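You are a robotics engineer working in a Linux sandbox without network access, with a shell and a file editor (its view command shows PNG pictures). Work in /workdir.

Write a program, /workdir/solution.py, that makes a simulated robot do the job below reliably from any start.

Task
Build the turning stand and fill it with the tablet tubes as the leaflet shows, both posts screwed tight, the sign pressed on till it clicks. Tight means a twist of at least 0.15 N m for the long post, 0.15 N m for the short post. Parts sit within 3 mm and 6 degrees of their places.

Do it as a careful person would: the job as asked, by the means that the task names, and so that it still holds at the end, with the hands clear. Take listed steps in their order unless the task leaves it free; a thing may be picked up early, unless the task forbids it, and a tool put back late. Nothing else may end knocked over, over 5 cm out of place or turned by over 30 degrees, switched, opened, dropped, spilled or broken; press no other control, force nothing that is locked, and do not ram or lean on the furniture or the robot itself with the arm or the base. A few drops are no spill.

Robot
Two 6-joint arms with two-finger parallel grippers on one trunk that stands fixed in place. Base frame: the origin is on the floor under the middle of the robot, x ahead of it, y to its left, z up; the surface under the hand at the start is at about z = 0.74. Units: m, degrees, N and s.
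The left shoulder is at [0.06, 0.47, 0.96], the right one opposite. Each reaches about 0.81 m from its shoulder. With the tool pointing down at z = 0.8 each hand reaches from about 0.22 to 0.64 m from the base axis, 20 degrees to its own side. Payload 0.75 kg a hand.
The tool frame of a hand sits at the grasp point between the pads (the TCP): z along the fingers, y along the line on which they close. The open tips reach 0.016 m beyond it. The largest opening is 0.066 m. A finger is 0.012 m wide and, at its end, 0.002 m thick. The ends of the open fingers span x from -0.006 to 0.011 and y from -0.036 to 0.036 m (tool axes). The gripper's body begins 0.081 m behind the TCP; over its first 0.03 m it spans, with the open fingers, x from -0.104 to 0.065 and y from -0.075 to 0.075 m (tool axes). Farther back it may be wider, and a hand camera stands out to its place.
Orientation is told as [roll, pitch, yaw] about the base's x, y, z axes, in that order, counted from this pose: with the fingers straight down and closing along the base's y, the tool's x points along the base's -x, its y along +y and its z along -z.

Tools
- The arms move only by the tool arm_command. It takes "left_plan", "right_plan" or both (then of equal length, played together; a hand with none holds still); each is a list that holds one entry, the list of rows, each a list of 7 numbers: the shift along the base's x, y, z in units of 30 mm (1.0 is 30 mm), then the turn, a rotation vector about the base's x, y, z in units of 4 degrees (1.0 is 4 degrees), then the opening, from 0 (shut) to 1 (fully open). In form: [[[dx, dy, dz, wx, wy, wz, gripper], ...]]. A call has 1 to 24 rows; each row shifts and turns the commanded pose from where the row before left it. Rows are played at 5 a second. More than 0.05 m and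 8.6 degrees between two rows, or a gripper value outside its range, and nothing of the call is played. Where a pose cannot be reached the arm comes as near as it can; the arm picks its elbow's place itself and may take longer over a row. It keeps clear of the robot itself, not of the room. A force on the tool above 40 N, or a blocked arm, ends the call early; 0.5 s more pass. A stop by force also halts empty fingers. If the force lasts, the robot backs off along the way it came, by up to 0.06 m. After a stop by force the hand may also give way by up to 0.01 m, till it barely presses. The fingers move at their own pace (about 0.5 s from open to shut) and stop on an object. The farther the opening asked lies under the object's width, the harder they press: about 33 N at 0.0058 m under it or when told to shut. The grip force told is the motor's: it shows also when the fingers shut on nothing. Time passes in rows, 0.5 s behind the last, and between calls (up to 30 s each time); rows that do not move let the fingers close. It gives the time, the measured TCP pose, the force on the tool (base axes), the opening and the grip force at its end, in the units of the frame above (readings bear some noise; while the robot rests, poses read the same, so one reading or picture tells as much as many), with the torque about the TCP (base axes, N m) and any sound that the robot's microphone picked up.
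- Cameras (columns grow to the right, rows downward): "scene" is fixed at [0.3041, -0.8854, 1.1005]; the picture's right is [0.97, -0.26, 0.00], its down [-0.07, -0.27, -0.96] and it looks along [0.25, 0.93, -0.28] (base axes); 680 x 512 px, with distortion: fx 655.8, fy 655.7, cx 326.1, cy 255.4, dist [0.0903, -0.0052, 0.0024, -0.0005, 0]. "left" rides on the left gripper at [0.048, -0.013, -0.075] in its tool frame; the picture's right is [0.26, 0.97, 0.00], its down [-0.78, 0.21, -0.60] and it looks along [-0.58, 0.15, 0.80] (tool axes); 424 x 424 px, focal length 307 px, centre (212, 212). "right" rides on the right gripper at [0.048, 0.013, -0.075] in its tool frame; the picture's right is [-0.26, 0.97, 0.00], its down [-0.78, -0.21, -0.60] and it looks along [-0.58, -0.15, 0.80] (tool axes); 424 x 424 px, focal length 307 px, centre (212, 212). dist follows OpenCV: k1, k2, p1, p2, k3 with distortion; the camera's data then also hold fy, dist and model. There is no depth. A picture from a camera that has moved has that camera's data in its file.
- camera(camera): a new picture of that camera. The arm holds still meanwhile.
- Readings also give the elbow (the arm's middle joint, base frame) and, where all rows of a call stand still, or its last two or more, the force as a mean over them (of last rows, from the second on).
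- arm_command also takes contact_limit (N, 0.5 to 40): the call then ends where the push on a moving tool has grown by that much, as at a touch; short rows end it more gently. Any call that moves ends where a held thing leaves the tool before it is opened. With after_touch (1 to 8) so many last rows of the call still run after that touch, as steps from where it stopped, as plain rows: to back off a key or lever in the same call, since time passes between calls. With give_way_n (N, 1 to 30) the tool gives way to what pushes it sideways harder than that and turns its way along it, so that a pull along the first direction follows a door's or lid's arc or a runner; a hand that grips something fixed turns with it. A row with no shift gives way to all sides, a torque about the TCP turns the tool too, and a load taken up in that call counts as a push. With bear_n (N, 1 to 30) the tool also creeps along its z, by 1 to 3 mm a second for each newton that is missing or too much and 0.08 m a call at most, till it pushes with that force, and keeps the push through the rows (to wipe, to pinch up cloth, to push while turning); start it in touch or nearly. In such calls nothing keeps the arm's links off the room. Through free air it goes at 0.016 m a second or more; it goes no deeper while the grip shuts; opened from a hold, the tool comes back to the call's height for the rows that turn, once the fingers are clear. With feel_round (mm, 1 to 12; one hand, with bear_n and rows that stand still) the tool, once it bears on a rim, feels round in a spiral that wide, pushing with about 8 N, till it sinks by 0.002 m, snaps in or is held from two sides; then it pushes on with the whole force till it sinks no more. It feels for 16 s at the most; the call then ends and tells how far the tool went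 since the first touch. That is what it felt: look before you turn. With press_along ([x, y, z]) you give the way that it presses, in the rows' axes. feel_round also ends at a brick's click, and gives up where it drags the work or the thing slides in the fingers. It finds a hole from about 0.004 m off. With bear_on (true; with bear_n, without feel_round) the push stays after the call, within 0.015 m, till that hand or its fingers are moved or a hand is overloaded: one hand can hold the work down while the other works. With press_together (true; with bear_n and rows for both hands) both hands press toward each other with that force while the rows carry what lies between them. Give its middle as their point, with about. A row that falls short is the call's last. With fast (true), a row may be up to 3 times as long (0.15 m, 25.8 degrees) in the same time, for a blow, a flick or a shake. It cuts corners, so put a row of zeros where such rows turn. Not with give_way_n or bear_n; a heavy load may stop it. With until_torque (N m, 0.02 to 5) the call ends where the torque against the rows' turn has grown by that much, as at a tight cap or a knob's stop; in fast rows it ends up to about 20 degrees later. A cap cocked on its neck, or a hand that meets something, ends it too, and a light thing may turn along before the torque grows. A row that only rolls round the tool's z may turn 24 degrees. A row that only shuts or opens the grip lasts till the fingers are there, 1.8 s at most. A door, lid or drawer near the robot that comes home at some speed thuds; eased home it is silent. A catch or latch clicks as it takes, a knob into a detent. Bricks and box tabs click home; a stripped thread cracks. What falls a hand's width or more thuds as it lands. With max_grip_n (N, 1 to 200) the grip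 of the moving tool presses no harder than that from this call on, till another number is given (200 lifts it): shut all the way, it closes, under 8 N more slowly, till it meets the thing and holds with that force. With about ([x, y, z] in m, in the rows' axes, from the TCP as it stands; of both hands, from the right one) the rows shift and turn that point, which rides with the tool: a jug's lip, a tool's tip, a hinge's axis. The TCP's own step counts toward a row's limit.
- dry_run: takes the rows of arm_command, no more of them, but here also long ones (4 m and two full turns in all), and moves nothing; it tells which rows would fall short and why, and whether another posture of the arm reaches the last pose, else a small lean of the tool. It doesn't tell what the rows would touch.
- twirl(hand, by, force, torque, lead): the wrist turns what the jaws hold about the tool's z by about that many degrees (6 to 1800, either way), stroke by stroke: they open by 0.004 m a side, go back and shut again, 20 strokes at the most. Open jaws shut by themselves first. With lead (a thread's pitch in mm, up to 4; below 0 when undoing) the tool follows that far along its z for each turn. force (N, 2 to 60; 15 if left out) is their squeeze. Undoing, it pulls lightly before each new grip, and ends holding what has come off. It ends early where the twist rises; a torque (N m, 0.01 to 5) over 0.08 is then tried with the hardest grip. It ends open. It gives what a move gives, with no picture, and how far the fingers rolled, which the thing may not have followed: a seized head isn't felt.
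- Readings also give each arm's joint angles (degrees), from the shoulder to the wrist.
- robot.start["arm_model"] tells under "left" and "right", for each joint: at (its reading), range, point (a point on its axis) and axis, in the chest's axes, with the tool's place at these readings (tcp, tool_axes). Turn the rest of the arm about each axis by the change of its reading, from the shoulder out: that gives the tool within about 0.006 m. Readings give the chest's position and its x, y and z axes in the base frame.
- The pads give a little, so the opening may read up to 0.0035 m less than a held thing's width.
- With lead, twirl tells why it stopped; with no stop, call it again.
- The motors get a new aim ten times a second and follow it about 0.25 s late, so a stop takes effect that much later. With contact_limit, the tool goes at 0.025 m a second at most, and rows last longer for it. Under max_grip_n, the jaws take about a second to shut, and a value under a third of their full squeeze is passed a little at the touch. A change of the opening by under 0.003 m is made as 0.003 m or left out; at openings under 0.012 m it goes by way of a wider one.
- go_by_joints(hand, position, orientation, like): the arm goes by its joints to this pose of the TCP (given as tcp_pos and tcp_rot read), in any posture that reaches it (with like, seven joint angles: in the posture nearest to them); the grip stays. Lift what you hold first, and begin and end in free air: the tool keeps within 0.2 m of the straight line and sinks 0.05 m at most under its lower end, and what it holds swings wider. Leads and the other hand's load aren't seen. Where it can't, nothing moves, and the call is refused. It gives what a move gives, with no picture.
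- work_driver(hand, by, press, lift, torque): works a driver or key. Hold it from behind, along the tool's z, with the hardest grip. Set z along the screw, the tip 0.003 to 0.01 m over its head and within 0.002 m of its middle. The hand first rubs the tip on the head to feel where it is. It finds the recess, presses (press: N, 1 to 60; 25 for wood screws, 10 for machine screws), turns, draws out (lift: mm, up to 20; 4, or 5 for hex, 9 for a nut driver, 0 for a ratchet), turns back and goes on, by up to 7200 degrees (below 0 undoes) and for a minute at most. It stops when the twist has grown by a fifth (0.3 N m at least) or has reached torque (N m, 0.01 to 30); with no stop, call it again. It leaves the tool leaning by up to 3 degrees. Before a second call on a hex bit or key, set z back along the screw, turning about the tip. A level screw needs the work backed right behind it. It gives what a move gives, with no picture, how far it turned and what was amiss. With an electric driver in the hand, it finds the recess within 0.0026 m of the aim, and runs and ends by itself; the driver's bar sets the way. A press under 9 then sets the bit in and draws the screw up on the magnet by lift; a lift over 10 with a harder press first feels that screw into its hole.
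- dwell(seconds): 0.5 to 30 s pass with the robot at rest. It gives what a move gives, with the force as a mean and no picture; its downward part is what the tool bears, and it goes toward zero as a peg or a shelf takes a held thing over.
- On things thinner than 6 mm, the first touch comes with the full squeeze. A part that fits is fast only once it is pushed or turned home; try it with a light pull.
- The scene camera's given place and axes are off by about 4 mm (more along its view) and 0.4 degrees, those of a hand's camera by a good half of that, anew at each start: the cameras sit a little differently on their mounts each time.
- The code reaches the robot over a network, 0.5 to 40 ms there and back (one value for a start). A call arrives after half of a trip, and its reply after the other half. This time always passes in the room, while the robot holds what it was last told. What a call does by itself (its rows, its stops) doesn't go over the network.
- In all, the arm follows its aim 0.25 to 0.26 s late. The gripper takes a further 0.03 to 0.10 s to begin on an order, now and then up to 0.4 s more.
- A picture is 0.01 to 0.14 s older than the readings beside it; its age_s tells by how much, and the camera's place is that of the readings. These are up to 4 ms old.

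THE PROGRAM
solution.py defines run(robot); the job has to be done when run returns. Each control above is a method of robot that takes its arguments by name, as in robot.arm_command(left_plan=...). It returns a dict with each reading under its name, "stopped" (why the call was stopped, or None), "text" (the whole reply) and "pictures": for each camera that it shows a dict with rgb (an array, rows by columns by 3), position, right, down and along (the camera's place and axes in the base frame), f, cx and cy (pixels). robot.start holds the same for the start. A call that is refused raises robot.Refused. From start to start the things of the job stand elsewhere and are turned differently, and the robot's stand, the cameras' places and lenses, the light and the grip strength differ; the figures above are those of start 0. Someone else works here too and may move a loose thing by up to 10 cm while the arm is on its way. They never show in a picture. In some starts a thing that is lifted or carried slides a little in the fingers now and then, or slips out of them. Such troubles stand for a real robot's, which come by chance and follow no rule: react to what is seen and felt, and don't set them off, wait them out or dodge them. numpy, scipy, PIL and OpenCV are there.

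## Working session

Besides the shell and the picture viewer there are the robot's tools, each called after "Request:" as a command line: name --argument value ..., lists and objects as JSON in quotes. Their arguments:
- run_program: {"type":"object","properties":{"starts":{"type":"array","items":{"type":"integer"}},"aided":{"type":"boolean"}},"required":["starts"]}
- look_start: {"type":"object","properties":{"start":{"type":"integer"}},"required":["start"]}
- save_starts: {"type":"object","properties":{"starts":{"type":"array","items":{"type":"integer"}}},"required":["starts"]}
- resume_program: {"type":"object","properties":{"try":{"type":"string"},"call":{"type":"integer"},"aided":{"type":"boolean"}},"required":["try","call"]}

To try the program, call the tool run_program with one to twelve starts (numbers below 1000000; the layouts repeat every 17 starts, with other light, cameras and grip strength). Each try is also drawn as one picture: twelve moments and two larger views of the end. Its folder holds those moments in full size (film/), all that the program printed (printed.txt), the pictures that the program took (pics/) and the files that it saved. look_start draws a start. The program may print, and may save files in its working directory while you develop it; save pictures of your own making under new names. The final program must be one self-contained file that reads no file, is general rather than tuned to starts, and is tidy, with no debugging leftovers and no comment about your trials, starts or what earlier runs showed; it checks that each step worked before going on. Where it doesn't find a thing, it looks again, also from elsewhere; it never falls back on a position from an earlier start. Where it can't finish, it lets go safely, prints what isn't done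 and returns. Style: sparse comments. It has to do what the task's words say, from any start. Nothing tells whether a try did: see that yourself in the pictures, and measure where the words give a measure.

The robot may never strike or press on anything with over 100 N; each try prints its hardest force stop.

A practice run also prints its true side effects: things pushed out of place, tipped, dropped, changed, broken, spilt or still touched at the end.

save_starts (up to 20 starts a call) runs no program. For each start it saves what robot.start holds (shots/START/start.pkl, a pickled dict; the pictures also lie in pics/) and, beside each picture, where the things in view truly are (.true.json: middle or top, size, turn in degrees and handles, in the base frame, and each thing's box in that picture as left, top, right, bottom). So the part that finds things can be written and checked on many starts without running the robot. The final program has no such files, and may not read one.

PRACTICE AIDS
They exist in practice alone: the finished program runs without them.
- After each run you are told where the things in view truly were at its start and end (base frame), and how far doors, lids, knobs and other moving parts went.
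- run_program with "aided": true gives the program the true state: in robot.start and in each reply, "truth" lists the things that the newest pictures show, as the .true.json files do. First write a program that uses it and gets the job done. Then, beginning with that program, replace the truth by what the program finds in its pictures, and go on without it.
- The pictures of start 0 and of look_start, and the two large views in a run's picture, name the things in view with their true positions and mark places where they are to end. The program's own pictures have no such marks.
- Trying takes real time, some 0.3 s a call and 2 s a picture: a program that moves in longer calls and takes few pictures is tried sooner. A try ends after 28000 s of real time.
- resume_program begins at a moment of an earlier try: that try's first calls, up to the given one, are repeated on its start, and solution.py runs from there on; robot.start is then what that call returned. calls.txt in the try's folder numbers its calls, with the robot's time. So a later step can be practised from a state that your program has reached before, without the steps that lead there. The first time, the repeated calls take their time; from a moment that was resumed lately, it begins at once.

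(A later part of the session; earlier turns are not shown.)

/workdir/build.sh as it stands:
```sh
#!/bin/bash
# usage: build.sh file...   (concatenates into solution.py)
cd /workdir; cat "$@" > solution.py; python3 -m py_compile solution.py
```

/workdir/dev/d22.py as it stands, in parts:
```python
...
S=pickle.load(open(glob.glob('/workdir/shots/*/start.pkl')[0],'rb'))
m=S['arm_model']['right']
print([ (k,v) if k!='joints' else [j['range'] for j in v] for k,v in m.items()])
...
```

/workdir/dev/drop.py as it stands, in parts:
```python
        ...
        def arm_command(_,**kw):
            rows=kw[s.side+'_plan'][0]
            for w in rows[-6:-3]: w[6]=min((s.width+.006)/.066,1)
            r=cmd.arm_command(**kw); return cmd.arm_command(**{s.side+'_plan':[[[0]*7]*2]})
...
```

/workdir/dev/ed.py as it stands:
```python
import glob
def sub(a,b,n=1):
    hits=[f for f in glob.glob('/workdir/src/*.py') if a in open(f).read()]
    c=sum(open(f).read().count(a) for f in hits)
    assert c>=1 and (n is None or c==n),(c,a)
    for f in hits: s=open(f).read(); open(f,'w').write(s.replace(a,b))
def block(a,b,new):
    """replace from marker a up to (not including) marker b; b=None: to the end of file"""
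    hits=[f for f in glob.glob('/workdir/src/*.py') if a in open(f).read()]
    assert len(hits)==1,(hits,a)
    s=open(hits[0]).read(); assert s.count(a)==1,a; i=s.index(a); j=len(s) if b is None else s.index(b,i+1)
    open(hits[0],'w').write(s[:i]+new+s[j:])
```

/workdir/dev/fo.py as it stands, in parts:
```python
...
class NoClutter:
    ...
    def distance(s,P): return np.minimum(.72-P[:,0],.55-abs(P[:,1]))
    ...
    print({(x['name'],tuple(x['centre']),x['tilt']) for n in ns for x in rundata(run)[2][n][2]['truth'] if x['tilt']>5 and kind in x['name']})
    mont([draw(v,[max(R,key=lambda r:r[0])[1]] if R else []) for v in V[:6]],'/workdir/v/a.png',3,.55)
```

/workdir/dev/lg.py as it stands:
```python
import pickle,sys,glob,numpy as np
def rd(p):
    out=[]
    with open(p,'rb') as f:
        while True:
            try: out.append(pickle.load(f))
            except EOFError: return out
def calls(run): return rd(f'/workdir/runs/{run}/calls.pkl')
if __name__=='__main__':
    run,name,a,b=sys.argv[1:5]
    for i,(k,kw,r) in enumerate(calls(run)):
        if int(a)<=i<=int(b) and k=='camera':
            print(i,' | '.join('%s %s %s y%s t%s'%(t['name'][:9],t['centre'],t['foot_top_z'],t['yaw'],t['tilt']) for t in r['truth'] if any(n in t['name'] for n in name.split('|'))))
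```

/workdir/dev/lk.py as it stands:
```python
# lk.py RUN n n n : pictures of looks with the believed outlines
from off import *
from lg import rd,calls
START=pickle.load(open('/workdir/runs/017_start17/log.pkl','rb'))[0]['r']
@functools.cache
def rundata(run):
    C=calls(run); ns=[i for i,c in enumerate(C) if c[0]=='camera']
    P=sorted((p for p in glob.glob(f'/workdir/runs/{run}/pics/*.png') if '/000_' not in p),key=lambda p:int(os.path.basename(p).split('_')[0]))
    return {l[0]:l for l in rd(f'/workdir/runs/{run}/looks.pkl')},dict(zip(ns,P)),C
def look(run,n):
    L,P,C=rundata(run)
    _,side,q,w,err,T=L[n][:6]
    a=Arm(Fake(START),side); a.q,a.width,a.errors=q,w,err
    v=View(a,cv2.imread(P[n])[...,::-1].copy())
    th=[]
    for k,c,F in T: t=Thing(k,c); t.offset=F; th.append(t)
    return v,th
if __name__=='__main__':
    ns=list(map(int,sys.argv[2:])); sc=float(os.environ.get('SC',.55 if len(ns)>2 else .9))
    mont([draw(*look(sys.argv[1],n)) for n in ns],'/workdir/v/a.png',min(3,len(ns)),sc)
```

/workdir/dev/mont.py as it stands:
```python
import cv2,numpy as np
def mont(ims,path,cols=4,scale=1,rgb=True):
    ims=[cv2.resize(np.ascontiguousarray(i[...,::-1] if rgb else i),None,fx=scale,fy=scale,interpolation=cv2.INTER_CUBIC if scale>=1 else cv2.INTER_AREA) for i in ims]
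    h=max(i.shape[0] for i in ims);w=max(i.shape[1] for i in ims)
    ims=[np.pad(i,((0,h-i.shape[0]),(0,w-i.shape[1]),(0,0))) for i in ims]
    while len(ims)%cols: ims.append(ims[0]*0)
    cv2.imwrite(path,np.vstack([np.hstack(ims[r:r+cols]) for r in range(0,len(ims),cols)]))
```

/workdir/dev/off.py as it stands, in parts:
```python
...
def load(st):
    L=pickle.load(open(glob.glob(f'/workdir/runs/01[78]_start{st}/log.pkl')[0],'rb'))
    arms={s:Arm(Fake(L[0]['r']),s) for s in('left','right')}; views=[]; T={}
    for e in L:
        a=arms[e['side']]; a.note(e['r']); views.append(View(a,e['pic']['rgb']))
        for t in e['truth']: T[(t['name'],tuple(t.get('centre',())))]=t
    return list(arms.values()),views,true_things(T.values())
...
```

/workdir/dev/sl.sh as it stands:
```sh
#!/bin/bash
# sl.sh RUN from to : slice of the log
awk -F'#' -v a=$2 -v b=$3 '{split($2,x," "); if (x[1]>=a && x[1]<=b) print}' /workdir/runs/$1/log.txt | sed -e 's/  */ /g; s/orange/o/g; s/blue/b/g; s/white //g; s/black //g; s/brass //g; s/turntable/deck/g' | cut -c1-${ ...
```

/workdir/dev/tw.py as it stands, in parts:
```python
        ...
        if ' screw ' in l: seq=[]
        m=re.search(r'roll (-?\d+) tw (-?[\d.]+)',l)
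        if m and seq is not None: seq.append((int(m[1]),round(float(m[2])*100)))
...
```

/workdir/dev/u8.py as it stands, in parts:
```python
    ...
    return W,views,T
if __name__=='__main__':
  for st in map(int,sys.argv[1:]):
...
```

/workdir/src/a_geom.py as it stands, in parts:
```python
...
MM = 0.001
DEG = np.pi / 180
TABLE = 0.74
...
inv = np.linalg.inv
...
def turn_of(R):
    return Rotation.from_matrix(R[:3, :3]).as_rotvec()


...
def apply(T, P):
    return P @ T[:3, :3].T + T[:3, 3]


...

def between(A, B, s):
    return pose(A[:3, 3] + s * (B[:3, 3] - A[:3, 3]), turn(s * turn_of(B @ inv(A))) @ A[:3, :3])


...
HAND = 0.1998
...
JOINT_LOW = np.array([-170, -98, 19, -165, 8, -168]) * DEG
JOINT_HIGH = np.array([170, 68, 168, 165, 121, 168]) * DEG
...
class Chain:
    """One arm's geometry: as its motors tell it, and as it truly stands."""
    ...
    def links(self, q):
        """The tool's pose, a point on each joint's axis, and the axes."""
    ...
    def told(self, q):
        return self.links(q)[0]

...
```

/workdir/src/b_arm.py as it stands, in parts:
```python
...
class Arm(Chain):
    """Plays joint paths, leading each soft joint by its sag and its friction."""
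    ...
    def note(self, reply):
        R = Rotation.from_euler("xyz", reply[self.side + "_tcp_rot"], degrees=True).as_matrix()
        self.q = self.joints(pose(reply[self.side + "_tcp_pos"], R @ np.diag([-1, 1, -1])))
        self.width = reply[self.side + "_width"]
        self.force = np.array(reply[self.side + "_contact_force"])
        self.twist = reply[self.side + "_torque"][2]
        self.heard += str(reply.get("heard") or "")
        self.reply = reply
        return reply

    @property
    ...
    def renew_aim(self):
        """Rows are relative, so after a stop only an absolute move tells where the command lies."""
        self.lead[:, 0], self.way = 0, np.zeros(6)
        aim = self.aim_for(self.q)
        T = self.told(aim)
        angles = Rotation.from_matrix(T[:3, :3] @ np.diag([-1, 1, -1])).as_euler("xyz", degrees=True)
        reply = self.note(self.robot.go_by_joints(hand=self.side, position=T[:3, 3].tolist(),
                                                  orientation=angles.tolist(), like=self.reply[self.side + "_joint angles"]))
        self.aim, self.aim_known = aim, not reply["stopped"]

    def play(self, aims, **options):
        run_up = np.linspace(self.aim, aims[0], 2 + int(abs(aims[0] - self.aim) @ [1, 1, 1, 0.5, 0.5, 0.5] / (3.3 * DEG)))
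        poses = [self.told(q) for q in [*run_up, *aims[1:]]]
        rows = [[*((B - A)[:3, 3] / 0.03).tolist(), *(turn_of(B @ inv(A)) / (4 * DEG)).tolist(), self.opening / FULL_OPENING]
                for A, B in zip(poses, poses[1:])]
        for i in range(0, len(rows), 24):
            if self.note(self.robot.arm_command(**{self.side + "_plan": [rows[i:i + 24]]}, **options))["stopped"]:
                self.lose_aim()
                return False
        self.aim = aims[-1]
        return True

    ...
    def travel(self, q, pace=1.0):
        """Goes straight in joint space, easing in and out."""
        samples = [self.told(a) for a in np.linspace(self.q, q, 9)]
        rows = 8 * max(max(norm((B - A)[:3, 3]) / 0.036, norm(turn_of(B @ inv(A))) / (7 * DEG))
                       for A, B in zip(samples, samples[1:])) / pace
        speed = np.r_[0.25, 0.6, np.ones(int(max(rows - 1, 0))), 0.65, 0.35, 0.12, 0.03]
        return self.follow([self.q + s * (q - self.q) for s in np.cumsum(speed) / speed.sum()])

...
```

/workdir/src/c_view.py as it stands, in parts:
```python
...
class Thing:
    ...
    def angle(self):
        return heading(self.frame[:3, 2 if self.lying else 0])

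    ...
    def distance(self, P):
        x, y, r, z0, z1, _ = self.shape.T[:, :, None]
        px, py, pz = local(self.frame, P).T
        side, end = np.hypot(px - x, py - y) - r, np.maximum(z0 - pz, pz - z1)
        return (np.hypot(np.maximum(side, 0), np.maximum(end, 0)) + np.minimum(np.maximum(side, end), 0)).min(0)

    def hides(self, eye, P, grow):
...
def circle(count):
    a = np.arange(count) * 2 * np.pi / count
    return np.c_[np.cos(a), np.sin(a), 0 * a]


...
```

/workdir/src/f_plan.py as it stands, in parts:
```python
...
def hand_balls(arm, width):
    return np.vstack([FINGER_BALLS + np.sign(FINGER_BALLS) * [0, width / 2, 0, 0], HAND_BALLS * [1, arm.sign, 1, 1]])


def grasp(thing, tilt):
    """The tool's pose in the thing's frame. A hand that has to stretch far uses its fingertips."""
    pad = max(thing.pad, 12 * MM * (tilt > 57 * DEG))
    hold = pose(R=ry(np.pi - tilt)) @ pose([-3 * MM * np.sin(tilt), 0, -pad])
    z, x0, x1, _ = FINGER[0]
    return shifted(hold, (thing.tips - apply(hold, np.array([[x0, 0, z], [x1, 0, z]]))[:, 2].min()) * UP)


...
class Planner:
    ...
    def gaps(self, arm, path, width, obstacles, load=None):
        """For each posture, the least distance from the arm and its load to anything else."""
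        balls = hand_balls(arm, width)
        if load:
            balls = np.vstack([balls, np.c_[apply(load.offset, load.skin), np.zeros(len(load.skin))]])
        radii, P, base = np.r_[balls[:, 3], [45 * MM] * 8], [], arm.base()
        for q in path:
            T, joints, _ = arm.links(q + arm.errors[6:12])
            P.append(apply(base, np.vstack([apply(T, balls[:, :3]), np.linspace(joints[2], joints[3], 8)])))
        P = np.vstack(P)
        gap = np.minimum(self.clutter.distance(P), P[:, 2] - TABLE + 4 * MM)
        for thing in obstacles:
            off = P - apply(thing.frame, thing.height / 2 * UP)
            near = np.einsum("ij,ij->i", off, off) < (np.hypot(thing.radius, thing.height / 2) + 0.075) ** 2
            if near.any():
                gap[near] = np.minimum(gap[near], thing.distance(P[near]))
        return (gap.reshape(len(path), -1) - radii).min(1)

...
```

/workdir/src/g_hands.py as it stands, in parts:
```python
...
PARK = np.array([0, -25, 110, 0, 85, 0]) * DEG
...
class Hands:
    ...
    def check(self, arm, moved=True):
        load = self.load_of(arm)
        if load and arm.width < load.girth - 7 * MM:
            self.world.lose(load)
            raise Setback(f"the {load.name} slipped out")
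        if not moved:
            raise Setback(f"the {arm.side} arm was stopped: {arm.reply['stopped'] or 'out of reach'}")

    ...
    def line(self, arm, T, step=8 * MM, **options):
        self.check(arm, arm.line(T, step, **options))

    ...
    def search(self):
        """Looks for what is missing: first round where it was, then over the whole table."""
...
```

```bash
cd /workdir/runs; for r in 023_start24 023_start27; do echo == $r; grep -h 'SETBACK\|found\|DROP\|LOST\|carry\|END' $r/log.txt | sed -e 's/  */ /g; s/orange/o/g; s/array//' | cut -c1-170; done
```

```text
== 023_start24
 137 #66 carry brass bearing left tilt -10 cost 1.2 ->black foot [ 368.9 75.5 758.0]
 155 #78 DROP brass bearing [ 308.5 431.3 118.0] v 0.00
 155 #78 SETBACK the brass bearing slipped out
 168 #88 found brass bearing [ 301.8 433.3 745.0] pitch 0 angle 0 None (([-3.2, -1.7, 0.0]), 0)
 168 #88 carry brass bearing left tilt 0 cost 1.4 ->black foot [ 368.9 75.6 758.0]
 206 #113 carry o turntable left tilt 0 cost 0.1 ->black foot [ 369.1 75.8 768.0]
 249 #142 carry white long post left tilt 10 cost 0.3 ->black foot [ 368.9 76.0 806.0]
 275 #157 DROP white long post [ 374.3 70.8 95.8] v 0.00
 275 #157 SETBACK the left arm was stopped: out of reach
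 297 #170 carry white long post left tilt 0 cost 0.1 ->black foot [ 368.7 75.9 806.0]
 448 #272 carry o tube3 right tilt 26 cost 0.6 ->o turntable [ 341.6 38.9 772.9]
 469 #282 DROP o tube3 [ 298.7 -380.4 82.0] v 0.00
 469 #282 SETBACK the o tube slipped out
 485 #293 found o tube3 [ 354.3 -367.1 754.2] pitch 90 angle 16 None (([-2.7, -0.1, -0.8]), 90)
 485 #293 carry o tube3 right tilt 90 cost 0.3 ->None [ 409.9 -345.8 754.2]
 522 #316 carry o tube3 right tilt 65 cost 3.1 ->None [ 501.5 -260.0 740.0]
 568 #338 carry o tube3 right tilt 18 cost 0.2 ->o turntable [ 341.6 39.2 772.9]
 592 #351 DROP o tube3 [379.4 -11.6 134.5] v 0.16
 592 #351 SETBACK the o tube slipped out
 614 #363 found o tube3 [304.5 -38.8 754.2] pitch 90 angle 173 None (([-3.5, -0.8, -0.8]), 90)
 614 #363 carry o tube3 right tilt 55 cost 1.6 ->None [ 481.5 -200.0 740.0]
 649 #398 SETBACK the right hand does not settle
 653 #400 carry o tube3 right tilt 45 cost 2.3 ->None [ 481.5 -200.0 740.0]
 723 #441 SETBACK the right hand does not settle
 728 #445 carry o tube3 right tilt -40 cost 2.5 ->None [ 441.5 -180.0 740.0]
 736 #449 carry o tube3 right tilt -47 cost 2.4 ->None [ 441.5 -180.0 740.0]
 758 #458 carry o tube3 right tilt -55 cost 2.2 ->None [ 441.5 -180.0 740.0]
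 808 #480 END cpu 46
== 023_start27
 114 #48 SETBACK the black foot is not where it was
 128 #57 found black foot [ 329.7 10.1 747.2] pitch 0 angle 0 None (([ 3.7, 4.1, 0.2]), 0)
 157 #76 carry brass bearing left tilt 0 cost 1.3 ->black foot [ 350.7 57.8 758.0]
 182 #92 DROP brass bearing [ 352.5 55.0 90.9] v 0.00
 182 #92 SETBACK the brass bearing slipped out
 197 #102 found brass bearing [ 350.8 57.4 763.0] pitch 0 angle -3 black foot (([ 2.8, 5.4, 0.0]), 0)
 197 #102 carry o turntable left tilt 0 cost 0.1 ->black foot [ 350.8 57.4 768.0]
 238 #128 carry white long post left tilt 10 cost 0.1 ->black foot [ 350.7 57.5 806.0]
 405 #246 carry o tube7 right tilt 26 cost 0.6 ->o turntable [ 319.1 25.9 772.4]
 432 #261 DROP o tube7 [415.4 -52.8 128.5] v 0.08
 432 #261 SETBACK the o tube slipped out
 448 #271 found o tube7 [ 410.9 -114.3 754.2] pitch 90 angle -139 None (([ 4.9, 5.7, -0.8]), 90)
 448 #271 carry o tube7 right tilt 78 cost 3.9 ->None [ 544.1 -199.3 754.2]
 495 #294 carry o tube7 right tilt 65 cost 3.8 ->None [ 478.7 -200.0 740.0]
 532 #315 carry o tube3 right tilt 26 cost 0.6 ->o turntable [ 319.1 25.6 772.5]
 556 #327 DROP o tube3 [ 309.0 3.8 128.8] v 0.00
 556 #327 SETBACK the o tube slipped out
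 571 #337 found o tube3 [289.0 -36.3 754.2] pitch 90 angle -116 None (([ 4.0, 4.7, 0.2]), 90)
 571 #337 carry o tube3 right tilt 45 cost 4.8 ->None [458.7 -80.0 740.0]
 604 #371 SETBACK the right hand does not settle
 610 #374 carry o tube3 right tilt 55 cost 4.4 ->None [458.7 -80.0 740.0]
 618 #376 SETBACK the right arm was stopped: stopped in row 24 (right hand): the force on the tool passed its limit at 40 N (the readings are from after the stop); the co
 619 #378 carry o tube3 right tilt 65 cost 2.9 ->None [ 418.7 -140.0 740.0]
 652 #413 SETBACK the right hand does not settle
 656 #415 carry o tube3 right tilt 45 cost 4.8 ->None [ 458.7 -100.0 740.0]
 723 #453 SETBACK the right hand does not settle
 723 #454 carry o tube3 right tilt 65 cost 2.9 ->None [ 418.7 -140.0 740.0]
 742 #462 END cpu 46
```

```bash
cd /workdir/dev; ./sl.sh 023_start18 272 355 150; echo; ./sl.sh 023_start24 363 398 150; echo;  ./sl.sh 023_start27 337 378 150; cat > jj.py <<'E'
from lg import *
np.set_printoptions(precision=1,suppress=True,linewidth=200,floatmode='fixed',sign=' ')
run,a,b=sys.argv[1],*map(int,sys.argv[2:4]); st=int(sys.argv[4]) if len(sys.argv)>4 else 1
for i,(k,kw,r) in enumerate(calls(run)):
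    if a<=i<=b and k!='camera' and (i-a)%st==0:
        s='left' if 'left_plan' in kw or kw.get('hand')=='left' else 'right'
        print(i,k[:3],len(kw.get(s+'_plan',[[]])[0]),np.array(r[s+'_tcp_pos'])*1e3,np.delete(r[s+'_joint angles'],2),np.array(r[s+'_contact_force']),r[s+'_width'])
E
python3 jj.py 023_start18 273 290
```

```text
 491 #272 look r 9 
 491 #272 found o tube3 [ 233.2 38.1 754.2] pitch 90 angle -160 None (array([-1.8, -0.9, 0.2]), 90)
 491 #272 shift 
 491 #272 carry o tube3 left tilt 65 cost 0.8 ->None [ 354.6 120.0 740.0]
 491 #272 take o tube3 left 
 504 #276 look l 3 o tube3 0.73/139 d1.3 err[-1.7 -0.0 0.2] tilt 90/90.0
 505 #278 look l 2 o tube3 0.76/131 d0.1 err[-1.8 -0.0 0.2] tilt 90/90.0
 507 #280 look l 3 o tube3 0.74/130 d0.0 err[-1.8 -0.0 0.2] tilt 90/90.0
 512 #287 look l 2 o tube3 0.75/131 d0.0 err[-1.8 -0.0 0.2] tilt 90/90.0
 516 #294 look l 2 o tube3 0.75/129 d0.0 err[-1.8 0.0 0.2] tilt 90/90.0
 521 #301 look l 2 o tube3 0.75/128 d0.0 err[-1.8 0.0 0.2] tilt 90/90.0
 525 #307 align 25 [-17.1 -7.9 77.2] [-16.8 -6.2 74.4]
 525 #307 SETBACK the left hand does not settle
 525 #307 get_clear
 529 #308 line err [ 73.5 -130.2 6.5] F [ 0.9 -10.9 -0.7] w 39.6
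 529 #309 look l 5 
 529 #309 shift 
 529 #309 carry o tube3 left tilt 55 cost 1.5 ->None [ 354.6 120.0 740.0]
 529 #309 take o tube3 left 
 532 #312 look l 5 o tube3 - d0.1 err[-1.9 -0.1 0.2] tilt 90/90.0
 539 #316 look l 1 o tube3 - d0.0 err[-1.9 -0.1 0.2] tilt 90/90.0
 549 #319 look l 0 o tube3 - d0.0 err[-1.9 -0.1 0.2] tilt 90/90.0
 570 #329 look l 0 o tube3 - d0.0 err[-1.9 -0.1 0.2] tilt 90/90.0
 585 #339 look l 0 o tube3 - d0.0 err[-1.9 -0.1 0.2] tilt 90/90.0
 591 #346 look l 0 o tube3 - d0.0 err[-1.9 -0.1 0.2] tilt 90/90.0
 623 #355 align 25 [-133.2 192.6 215.4] [-413.9 377.7 398.7]
 623 #355 SETBACK the left hand does not settle
 623 #355 get_clear
 623 #355 line err [ 0.0 0.0 0.0] F [-1.2 -0.1 3.4] w 39.6

 614 #363 look l 12 
 614 #363 found o tube3 [304.5 -38.8 754.2] pitch 90 angle 173 None (array([-3.5, -0.8, -0.8]), 90)
 614 #363 shift 
 614 #363 carry o tube3 right tilt 55 cost 1.6 ->None [ 481.5 -200.0 740.0]
 614 #363 take o tube3 right 
 628 #367 look r 4 o tube3 0.79/163 d0.8 err[-3.4 -0.2 -0.8] tilt 90/90.0
 630 #369 look r 4 o tube3 0.73/189 d0.1 err[-3.4 -0.1 -0.8] tilt 90/90.0
 632 #371 look r 4 o tube3 0.72/190 d0.0 err[-3.4 -0.1 -0.8] tilt 90/90.0
 636 #378 look r 4 o tube3 0.73/190 d0.0 err[-3.4 -0.1 -0.8] tilt 90/90.0
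 640 #385 look r 4 o tube3 0.73/190 d0.0 err[-3.3 -0.1 -0.8] tilt 90/90.0
 645 #392 look r 4 o tube3 0.73/190 d0.0 err[-3.3 -0.2 -0.8] tilt 90/90.0
 649 #398 align 25 [-9.4 -0.5 55.5] [-9.4 -0.3 55.2]
 649 #398 SETBACK the right hand does not settle
 649 #398 get_clear

 571 #337 look r 8 
 571 #337 found o tube3 [289.0 -36.3 754.2] pitch 90 angle -116 None (array([ 4.0, 4.7, 0.2]), 90)
 571 #337 shift 
 571 #337 carry o tube3 right tilt 45 cost 4.8 ->None [458.7 -80.0 740.0]
 571 #337 take o tube3 right 
 579 #340 look r 4 o tube3 0.78/159 d0.6 err[ 3.9 4.1 0.2] tilt 90/90.0
 581 #342 look r 4 o tube3 0.78/159 d0.1 err[ 3.8 4.0 0.2] tilt 90/90.0
 584 #344 look r 4 o tube3 0.78/158 d0.1 err[ 3.8 4.0 0.2] tilt 90/90.0
 588 #351 look r 4 o tube3 0.78/158 d0.0 err[ 3.8 4.0 0.2] tilt 90/90.0
 593 #358 look r 4 o tube3 0.79/157 d0.0 err[ 3.7 4.0 0.2] tilt 90/90.0
 598 #365 look r 4 o tube3 0.82/153 d0.0 err[ 3.7 4.0 0.2] tilt 90/90.0
 604 #371 align 25 [ -7.3 -15.8 108.3] [-55.0 -69.0 93.2]
 604 #371 SETBACK the right hand does not settle
 604 #371 get_clear
 610 #373 line err [314.7 262.5 -30.5] F [-10.8 -9.6 22.9] w 39.5
 610 #374 look r 2 
 610 #374 shift 
 610 #374 carry o tube3 right tilt 55 cost 4.4 ->None [458.7 -80.0 740.0]
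 610 #374 take o tube3 right 
 618 #376 >> stopped in row 24 (right hand): the force on the tool passed its limit at 40 N (the readings are from after th heard None
 618 #376 SETBACK the right arm was stopped: stopped in row 24 (right hand): the force on the tool passed its limit at 40 N (the readings are from aft
 618 #376 get_clear
 619 #377 line err [-6.7 -7.0 -0.0] F [ 5.4 8.6 -4.1] w 39.5
 619 #378 look r 4 
 619 #378 shift 
 619 #378 carry o tube3 right tilt 65 cost 2.9 ->None [ 418.7 -140.0 740.0]
 619 #378 take o tube3 right 
273 arm 18 [ 319.4 -469.5 1086.7] [ -0.1 -25.3 110.2   0.3  85.0  -0.3] [ 5.1  1.0  3.8] 0.066
274 arm 24 [ 244.6   56.4  901.0] [ 75.1  25.8  87.3 -22.3  72.3 -56.5] [-3.2  7.5 -0.1] 0.0396
275 arm 7 [ 176.6   13.5  860.2] [ 85.5  33.2  83.8 -25.4  70.3 -65.1] [-0.1  8.0  0.6] 0.0396
277 arm 12 [ 186.1   17.5  838.4] [ 84.5  34.6  86.1 -26.6  66.4 -65.1] [-0.4 -0.5  3.7] 0.0396
279 arm 16 [ 181.8   15.9  842.2] [ 84.9  34.6  85.3 -26.1  67.6 -64.9] [ 0.4 -1.2  2.8] 0.0396
281 arm 4 [ 181.8   16.0  841.9] [ 84.9  34.6  85.3 -26.2  67.5 -64.9] [ 0.6 -0.6  2.4] 0.0396
282 arm 3 [ 181.8   16.1  841.7] [ 84.9  34.6  85.4 -26.2  67.5 -64.9] [ 0.1 -0.9  2.1] 0.0396
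283 arm 3 [ 182.2   16.3  841.7] [ 84.9  34.6  85.4 -26.2  67.5 -64.9] [-0.7 -0.4  2.4] 0.0396
284 arm 3 [ 182.2   16.4  841.6] [ 84.9  34.6  85.4 -26.2  67.5 -64.9] [-0.1 -0.7  2.1] 0.0396
285 arm 3 [ 182.2   16.5  841.4] [ 84.9  34.6  85.4 -26.2  67.5 -64.9] [-0.1  0.2  1.8] 0.0396
286 arm 3 [ 182.2   16.6  841.3] [ 84.9  34.6  85.4 -26.2  67.5 -64.9] [ 0.7 -0.3  2.1] 0.0396
288 arm 3 [ 182.2   16.7  841.2] [ 84.9  34.6  85.4 -26.2  67.5 -64.9] [-0.4  2.0  2.0] 0.0396
289 arm 3 [ 182.3   16.9  841.0] [ 84.9  34.6  85.4 -26.2  67.5 -64.9] [-0.3  0.7  2.2] 0.0396
290 arm 3 [ 182.3   17.0  840.9] [ 84.9  34.6  85.4 -26.2  67.5 -64.9] [ 0.1  0.8  2.3] 0.0396
```

```bash
cd /workdir/dev; python3 - <<'E'
from lg import *
C=calls('023_start18')
for i in (275,277,279,281,308): print(i,[k for k in C[i][2] if not k.startswith(('left_','right_'))], [l[:400] for l in C[i][2]['text'].split('\n') if not l.startswith(('left_','right_','chest','t:','truth'))][:3])
import re,collections,os
S=collections.Counter()
for run in sorted(glob.glob('/workdir/runs/02*')):
    for k,kw,r in calls(os.path.basename(run)):
        for key in r:
            if not key.startswith(('left_','right_','chest')) and key not in('t','text','truth','stopped','heard','arm_model'): S[run[-11:-8],key,re.sub(r'-?[\d.]+','N',str(r[key]))[:150]]+=1
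for k,v in S.most_common(20): print(v,k)
E
```

```text
275 ['stopped', 'text', 't', "left joints allow a turn about the tool's z of", 'chest position', 'chest axes', 'truth'] ["left joints allow a turn about the tool's z of: [110.0, -240.0]"]
277 ['stopped', 'text', 't', 'left hand out of reach, approached as far as the arm can', "left joints allow a turn about the tool's z of", 'chest position', 'chest axes', 'truth'] ["left hand out of reach, approached as far as the arm can: row 6 (row 6: the arm would meet the robot's body; short by 0.007 m and 0.0 degrees)", "left joints allow a turn about the tool's z of: [20.0, 0.0]"]
279 ['stopped', 'text', 't', 'left hand out of reach, approached as far as the arm can', "left joints allow a turn about the tool's z of", 'chest position', 'chest axes', 'truth'] ["left hand out of reach, approached as far as the arm can: row 6 (row 6: the arm would meet the robot's body; short by 0.004 m and 0.0 degrees)", "left joints allow a turn about the tool's z of: [20.0, 0.0]"]
281 ['stopped', 'text', 't', 'left hand out of reach, approached as far as the arm can', "left joints allow a turn about the tool's z of", 'chest position', 'chest axes', 'truth'] ["left hand out of reach, approached as far as the arm can: row 1 (row 1: the arm would meet the robot's body; short by 0.008 m and 0.0 degrees)", "left joints allow a turn about the tool's z of: [20.0, 0.0]"]
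308 ['stopped', 'text', 't', "left joints allow a turn about the tool's z of", 'chest position', 'chest axes', 'truth'] ["left joints allow a turn about the tool's z of: [90.0, -260.0]"]
2118 ('020', "right joints allow a turn about the tool's z of", '[N, N]')
1870 ('022', "left joints allow a turn about the tool's z of", '[N, N]')
1607 ('021', "left joints allow a turn about the tool's z of", '[N, N]')
1603 ('020', 'taken', '')
1530 ('021', "right joints allow a turn about the tool's z of", '[N, N]')
1475 ('021', 'taken', '')
1417 ('020', "left joints allow a turn about the tool's z of", '[N, N]')
1231 ('022', 'taken', '')
857 ('022', "right joints allow a turn about the tool's z of", '[N, N]')
624 ('020', 'stops so far', 'N, the hardest at N N')
572 ('023', "left joints allow a turn about the tool's z of", '[N, N]')
557 ('023', "right joints allow a turn about the tool's z of", '[N, N]')
447 ('023', 'taken', '')
145 ('023', 'right hand out of reach, approached as far as the arm can', "row N (row N: the arm would meet the robot's body; short by N m and N degrees)")
71 ('023', 'stops so far', 'N, the hardest at N N')
43 ('023', 'left hand out of reach, approached as far as the arm can', 'row N (row N: joint N at its end (N is at the shoulder); short by N m and N degrees)')
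34 ('023', 'left hand out of reach, approached as far as the arm can', "row N (row N: the arm would meet the robot's body; short by N m and N degrees)")
30 ('023', 'right hand out of reach, approached as far as the arm can', 'row N (row N: joint N at its end (N is at the shoulder); short by N m and N degrees)')
20 ('023', 'right hand out of reach, approached as far as the arm can', 'row N (row N: the arm is stretched; short by N m and N degrees)')
9 ('020', 'the left tool went since the first touch', '[N, N, N]')
```

View /workdir/start0/pics/000_scene.png

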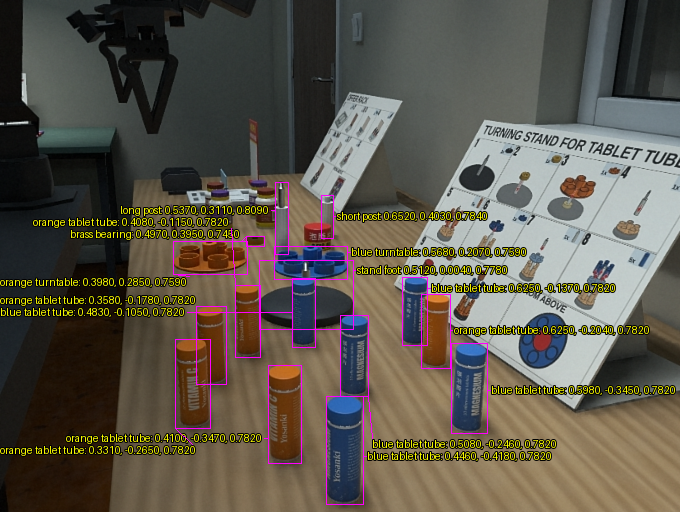

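```bash
cd /workdir; cat > dev/p3.py <<'E'


import pickle,re
def run(robot):
    rng=np.random.default_rng(0); out=[]
    arms=[Arm(robot,s) for s in('left','right')]
    for a in arms: a.renew_aim(); a.travel(PARK)
    while len(out)<500:
        a=arms[len(out)%2]
        q=rng.uniform(JOINT_LOW,JOINT_HIGH); T=a.told(q); p=T[:3,3]; w=p-HAND*T[:3,2]
        if not(abs(q[0])<100*DEG and .12<p[0]<.42 and abs(p[1])<.65 and .74<p[2]<(.8 if len(out)%3 else 1.1) and T[2,2]<-.25 and min(w[0],p[0])<.24): continue
        path=np.linspace(a.aim,q,25); path=a.aim+(q-a.aim)*(1-np.linspace(1,0,25)**1.8)[:,None]
        poses=[a.told(x) for x in path]
        rows=[[*((B-A)[:3,3]/.03).tolist(),*(turn_of(B@inv(A))/(4*DEG)).tolist(),1] for A,B in zip(poses,poses[1:])]
        try: r=robot.dry_run(**{a.side+'_plan':[rows]})
        except robot.Refused as e: r=dict(text='REF '+str(e))
        out.append((a.side,path,r['text']))
    pickle.dump(out,open('probe.pkl','wb'))
E
./build.sh src/*.py dev/p3.py
```

```text
(no output)
```

Request:
run_program --starts '[18]' --aided true

```text
start 18: the program ran to its end; ended at 23 s after 504 calls; force stops 0; side effects: none; picture: runs/024_start18/film.png
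truly, at the start (base frame, m): stand foot middle [0.409, -0.106, 0.778], turned 97.0 degrees; brass bearing middle [0.635, 0.362, 0.745], turned 178.0 degrees; orange turntable middle [0.32, 0.161, 0.759], turned -87.0 degrees; orange tablet tube middle [0.35, -0.232, 0.782], turned 117.0 degrees; orange tablet tube middle [0.451, -0.482, 0.782], turned -180.0 degrees; orange tablet tube middle [0.264, -0.262, 0.782], turned 162.0 degrees; orange tablet tube middle [0.565, -0.217, 0.782], turned -171.0 degrees; orange tablet tube middle [0.286, -0.32, 0.782], turned -12.0 degrees; blue turntable middle [0.535, 0.108, 0.759], turned -25.0 degrees; blue tablet tube middle [0.347, -0.425, 0.782], turned 75.0 degrees; blue tablet tube middle [0.43, -0.345, 0.782], turned 122.0 degrees; blue tablet tube middle [0.426, -0.267, 0.782], turned 60.0 degrees; blue tablet tube middle [0.355, -0.376, 0.782], turned 1.0 degrees; blue tablet tube middle [0.548, -0.11, 0.782], turned -149.0 degrees; long post middle [0.464, 0.335, 0.809], turned -109.0 degrees; short post middle [0.273, 0.368, 0.784], turned -34.0 degrees
truly, at the end (base frame, m): stand foot middle [0.409, -0.106, 0.778], turned 97.0 degrees; brass bearing middle [0.635, 0.362, 0.745], turned 178.0 degrees; orange turntable middle [0.32, 0.161, 0.759], turned -87.0 degrees; orange tablet tube middle [0.35, -0.232, 0.782], turned 117.0 degrees; orange tablet tube middle [0.451, -0.482, 0.782], turned -180.0 degrees; orange tablet tube middle [0.264, -0.262, 0.782], turned 162.0 degrees; orange tablet tube middle [0.565, -0.217, 0.782], turned -171.0 degrees; orange tablet tube middle [0.286, -0.32, 0.782], turned -12.0 degrees; blue turntable middle [0.535, 0.108, 0.759], turned -25.0 degrees; blue tablet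 tube middle [0.347, -0.425, 0.782], turned 75.0 degrees; blue tablet tube middle [0.43, -0.345, 0.782], turned 122.0 degrees; blue tablet tube middle [0.426, -0.267, 0.782], turned 60.0 degrees; blue tablet tube middle [0.355, -0.376, 0.782], turned 1.0 degrees; blue tablet tube middle [0.548, -0.11, 0.782], turned -149.0 degrees; long post middle [0.464, 0.335, 0.809], turned -109.0 degrees; short post middle [0.273, 0.368, 0.784], turned -34.0 degrees
```

```bash
cd /workdir/dev; python3 - <<'E'
import pickle,re,collections
O=pickle.load(open('/workdir/runs/024_start18/probe.pkl','rb'))
S=collections.Counter(re.sub(r'-?[\d.]+(, [\d]+)*','N',t)[:260] for _,_,t in O)
for k,v in S.most_common(8): print(v,k)
print([t for _,_,t in O if 'body' in t][0][:600])
E
```

```text
183 every row is in reach
113 right hand would fall short: row N (row N: the arm would meet the robot's body; short by N m and N degrees; no clear posture reaches the last pose from here)
96 left hand would fall short: row N (row N: the arm would meet the robot's body; short by N m and N degrees; no clear posture reaches the last pose from here)
33 left hand would fall short: row N (row N: the arm would meet the robot's body; short by N m and N degrees; no clear posture reaches the last pose from here; it does with the tool turned by [NN, N] degrees about the base axes)
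25 right hand would fall short: row N (row N: the arm would meet the robot's body; short by N m and N degrees; no clear posture reaches the last pose from here; it does with the tool turned by [NNN] degrees about the base axes)
24 right hand would fall short: row N (row N: the arm would meet the robot's body; short by N m and N degrees; no clear posture reaches the last pose from here; it does with the tool turned by [NN, N] degrees about the base axes)
20 left hand would fall short: row N (row N: the arm would meet the robot's body; short by N m and N degrees; no clear posture reaches the last pose from here; it does with the tool turned by [NNN] degrees about the base axes)
2 left hand would fall short: row N (row N: the arm would meet the robot's body; short by N m and N degrees; no clear posture reaches the last pose from here; it does with the tool turned by [N, N, N] degrees about the base axes)
left hand would fall short: row 19, 20, 21, 22 (row 19: the arm would meet the robot's body; short by 0.007 m and 0.0 degrees; no clear posture reaches the last pose from here; it does with the tool turned by [13.0, 27.0, 4.0] degrees about the base axes)
```

```bash
cd /workdir/dev; cat > bd.py <<'E'
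from off import *
import re
O=pickle.load(open('/workdir/runs/024_start18/probe.pkl','rb'))
def cloud(side,q):
    a=Chain(side); b=hand_balls(a,.066); T,J,_=a.links(q)
    return np.c_[np.vstack([apply(T,b[:,:3]),np.linspace(J[2],J[3],8)]),np.r_[b[:,3],[.045]*8]]
free,hit=[],[]
for side,path,t in O:
    m=re.search(r"\(row (\d+): the arm would meet",t); n=int(m[1]) if m else 25
    if not m and 'every' not in t: continue
    free+=[cloud(side,q) for q in path[max(n-4,1):n]]
    if m: hit.append(cloud(side,path[n]))
free,hit=np.array(free),np.array(hit)
if __name__=='__main__':
    P=free[:,:-8].reshape(-1,4)
    im=np.zeros((560,1300,3),np.uint8)
    for x,y,z,r in P: cv2.circle(im,(int((x+.1)*1000),int((1.26-z)*1000)),max(int(r*1000),1),(255,255,255),-1)
    for x,y,z,r in P:
        if z-r<.85: cv2.circle(im,(int(950+y*450),int(400-x*900)),1,(0,255,0),-1)
    for x in np.arange(0,.3,.05): cv2.line(im,(int((x+.1)*1000),0),(int((x+.1)*1000),560),(0,0,255))
    for z in np.arange(.75,1.2,.05): cv2.line(im,(0,int((1.26-z)*1000)),(500,int((1.26-z)*1000)),(0,0,255)); cv2.putText(im,'%.2f'%z,(0,int((1.26-z)*1000)),0,.4,(0,255,255))
    cv2.imwrite('/workdir/v/a.png',cv2.resize(im,None,fx=.7,fy=.7,interpolation=cv2.INTER_AREA))
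E
python3 bd.py
```

```text
(no output)
```

View /workdir/v/a.png

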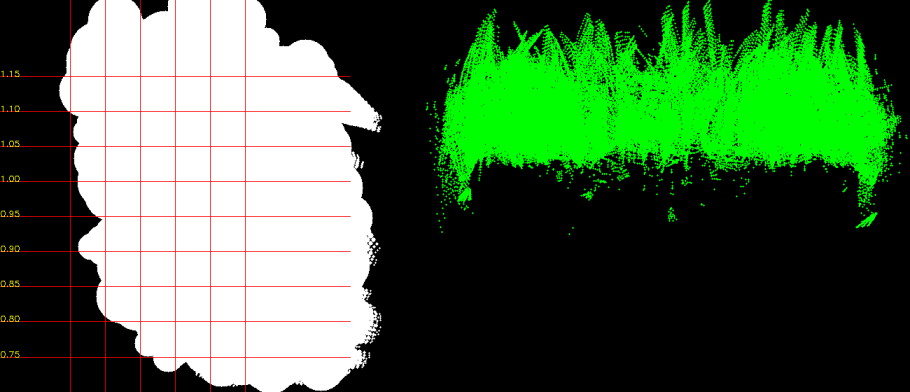

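```bash
cd /workdir/dev; cat > bd2.py <<'E'
from bd import *
def box(P,X,Z): 
    a,b=P[...,0]-X,P[...,2]-Z
    return (np.hypot(np.maximum(a,0),np.maximum(b,0))+np.minimum(np.maximum(a,b),0)-P[...,3])
mid=lambda A:A[abs(A[:,:-8,1]).max(1)<.58]
F,H=mid(free),mid(hit); print(len(F),len(H))
for X in (.17,.18,.19,.2,.21):
    print(X,*['%.2f:%d/%d'%(Z,(box(F,X,Z).min(1)<0).sum(),(box(H,X,Z).min(1)>0).sum()) for Z in(.8,.81,.82,.83,.84,.85,.86,.88)])
R=hit[box(hit,.19,.83).min(1)>0]; print(len(R))
for P in R[:40]:
    d=np.minimum(*[np.hypot(P[:-8,0]-.06,P[:-8,1]-s) for s in(.47,-.47)])-P[:-8,3]; i=d.argmin(); j=(P[:-8,0]-P[:-8,3]).argmin()
    print('box %.3f sh %.3f z %.2f'%(box(P,.19,.83).min(),d[i],P[i,2]),P[j,:3],end=' | ')
E
python3 bd2.py
```

```text
1525 238
0.17 0.80:6/210 0.81:15/191 0.82:23/151 0.83:57/99 0.84:119/66 0.85:218/44 0.86:298/32 0.88:423/19
0.18 0.80:41/164 0.81:69/142 0.82:100/86 0.83:162/43 0.84:263/25 0.85:375/18 0.86:469/10 0.88:613/6
0.19 0.80:130/134 0.81:174/106 0.82:239/61 0.83:325/35 0.84:425/20 0.85:546/15 0.86:639/10 0.88:789/6
0.2 0.80:232/111 0.81:301/82 0.82:385/45 0.83:482/29 0.84:574/17 0.85:688/13 0.86:784/10 0.88:914/6
0.21 0.80:328/95 0.81:425/64 0.82:512/37 0.83:599/25 0.84:695/16 0.85:816/11 0.86:894/10 0.88:1025/6
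41
box 0.006 sh 0.078 z 0.94 [ 0.13  0.34  0.92] | box 0.086 sh 0.013 z 1.09 [ 0.06 -0.60  1.07] | box 0.006 sh 0.106 z 0.87 [ 0.19 -0.52  0.87] | box 0.011 sh 0.080 z 0.89 [ 0.17 -0.44  0.89] | box 0.003 sh 0.120 z 1.00 [ 0.11 -0.25  1.00] | box 0.004 sh 0.321 z 0.86 [ 0.16  0.07  0.91] | box 0.016 sh 0.104 z 0.86 [ 0.16  0.45  0.86] | box 0.018 sh 0.115 z 0.87 [ 0.17  0.52  0.86] | box 0.045 sh 0.081 z 0.91 [ 0.17 -0.49  0.91] | box 0.031 sh 0.084 z 0.90 [ 0.18  0.47  0.90] | box 0.137 sh 0.049 z 1.03 [ 0.06 -0.62  1.00] | box 0.022 sh 0.087 z 0.89 [ 0.16  0.40  0.89] | box 0.001 sh 0.159 z 0.93 [ 0.15  0.23  0.99] | box 0.059 sh 0.073 z 0.92 [ 0.17 -0.44  1.03] | box 0.001 sh 0.112 z 0.94 [ 0.07 -0.32  0.88] | box 0.003 sh 0.144 z 0.95 [ 0.18 -0.32  0.95] | box 0.043 sh 0.037 z 0.98 [ 0.12  0.47  0.98] | box 0.025 sh 0.103 z 0.89 [ 0.17  0.55  0.89] | box 0.004 sh 0.193 z 0.96 [ 0.17 -0.27  0.96] | box 0.057 sh 0.063 z 1.00 [ 0.10 -0.31  0.97] | box 0.001 sh 0.094 z 0.88 [ 0.17 -0.45  0.88] | box 0.008 sh 0.090 z 0.88 [ 0.16  0.51  0.88] | box 0.081 sh 0.025 z 1.03 [ 0.09 -0.50  1.02] | box 0.011 sh 0.108 z 0.89 [ 0.19 -0.60  0.96] | box 0.093 sh -0.008 z 1.04 [ 0.09 -0.47  1.04] | box 0.004 sh 0.087 z 0.90 [ 0.17  0.48  0.90] | box 0.111 sh -0.024 z 1.11 [ 0.07  0.48  1.11] | box 0.001 sh 0.096 z 0.87 [ 0.17 -0.49  0.87] | box 0.013 sh 0.094 z 0.88 [ 0.18  0.42  0.88] | box 0.021 sh 0.092 z 0.89 [ 0.18  0.45  0.89] | box 0.034 sh 0.098 z 0.90 [ 0.17 -0.40  0.90] | box 0.012 sh 0.099 z 0.89 [ 0.18  0.42  0.89] | box 0.012 sh 0.073 z 0.91 [ 0.17 -0.48  0.91] | box 0.011 sh 0.108 z 0.88 [ 0.18 -0.40  0.88] | box 0.002 sh 0.154 z 0.86 [ 0.15 -0.34  0.83] | box 0.003 sh 0.098 z 0.87 [ 0.19 -0.43  0.87] | box 0.001 sh 0.105 z 0.86 [ 0.18  0.54  0.86] | box 0.022 sh 0.098 z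 0.89 [ 0.19  0.43  0.89] | box 0.051 sh 0.066 z 0.93 [ 0.13 -0.46  0.93] | box 0.022 sh 0.093 z 0.89 [ 0.14 -0.57  0.89] | 
```

```bash
cd /workdir/dev; cat > e.py <<'E'
from ed import *
sub('''        self.heard += str(reply.get("heard") or "")
        self.reply = reply
        return reply
''','''        self.heard += str(reply.get("heard") or "")
        self.stopped = reply["stopped"] or next((key for key in reply if "out of reach" in key), None)
        self.readings = reply[self.side + "_joint angles"]
''')
sub('''        reply = self.note(self.robot.go_by_joints(hand=self.side, position=T[:3, 3].tolist(),
                                                  orientation=angles.tolist(), like=self.reply[self.side + "_joint angles"]))
        self.aim, self.aim_known = aim, not reply["stopped"]
''','''        self.note(self.robot.go_by_joints(hand=self.side, position=T[:3, 3].tolist(), orientation=angles.tolist(), like=self.readings))
        self.aim, self.aim_known = aim, not self.stopped
''')
sub('''            if self.note(self.robot.arm_command(**{self.side + "_plan": [rows[i:i + 24]]}, **options))["stopped"]:
''','''            self.note(self.robot.arm_command(**{self.side + "_plan": [rows[i:i + 24]]}, **options))
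            if self.stopped:
''')
sub("{arm.reply['stopped'] or 'out of reach'}","{arm.stopped or 'out of reach'}")
sub('''        gap = np.minimum(self.clutter.distance(P), P[:, 2] - TABLE + 4 * MM)
''','''        gap = np.min([self.clutter.distance(P), P[:, 2] - TABLE + 4 * MM, trunk_distance(arm, P)], 0)
''')
sub('''        side, end = np.hypot(px - x, py - y) - r, np.maximum(z0 - pz, pz - z1)
        return (np.hypot(np.maximum(side, 0), np.maximum(end, 0)) + np.minimum(np.maximum(side, end), 0)).min(0)
''','''        return past_edge(np.hypot(px - x, py - y) - r, np.maximum(z0 - pz, pz - z1)).min(0)
''')
sub('''def between(A, B, s):''','''def past_edge(a, b):
    """Signed distance to a body, from the distances to two of its faces that meet at a right angle."""
    return np.hypot(np.maximum(a, 0), np.maximum(b, 0)) + np.minimum(np.maximum(a, b), 0)


def between(A, B, s):''')
sub('''def grasp(thing, tilt):''','''def trunk_distance(arm, P):
    """Distance to the robot's bench and to the arm's own column."""
    x, y, z = (P - arm.shoulder).T
    return np.minimum(past_edge(x - 0.12, z + 0.12), past_edge(np.hypot(x, y) - 0.1, z - 0.04))


def grasp(thing, tilt):''')
E
python3 e.py; grep -n 'reply' ../src/*.py | grep -v b_arm; python3 - <<'E'
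import pickle
s=pickle.load(open('/workdir/runs/017_start17/log.pkl','rb'))[0]['r']; print('stopped' in s, s.get('stopped'))
E
python3 fo.py 023_start25 bearing brass 92 105
```

```text
True None
[93, 97, 99, 101, 103, 105]
[ 622.58 -143.89  861.68] [ 0.95  0.06  0.31] -> [ 621.85 -140.50  861.96] [-0.95 -0.04 -0.31] 0.19 True 0.5
[ 439.96 -312.42  892.50] [ 0.63  0.65  0.43] -> [ 440.59 -311.35  889.83] [-0.63 -0.65 -0.42] 0.06 True 0.7
[ 365.03 -656.81  736.90] [-0.01  0.99 -0.14] -> [ 361.92 -656.60  736.46] [ 0.00 -0.99  0.15] 0.22 True 0.9
[ 759.36 -137.37  756.29] [-0.72 -0.04 -0.69] -> [ 752.45 -137.40  749.97] [-0.73 -0.03 -0.68] 0.29 True 1.1
[ 815.45 -335.45  777.65] [ 0.40  0.82 -0.41] -> [ 811.40 -343.58  782.63] [-0.49 -0.81  0.33] 0.27 True 1.3
{('brass bearing', (0.43, 0.113, 0.75), 16)}
```

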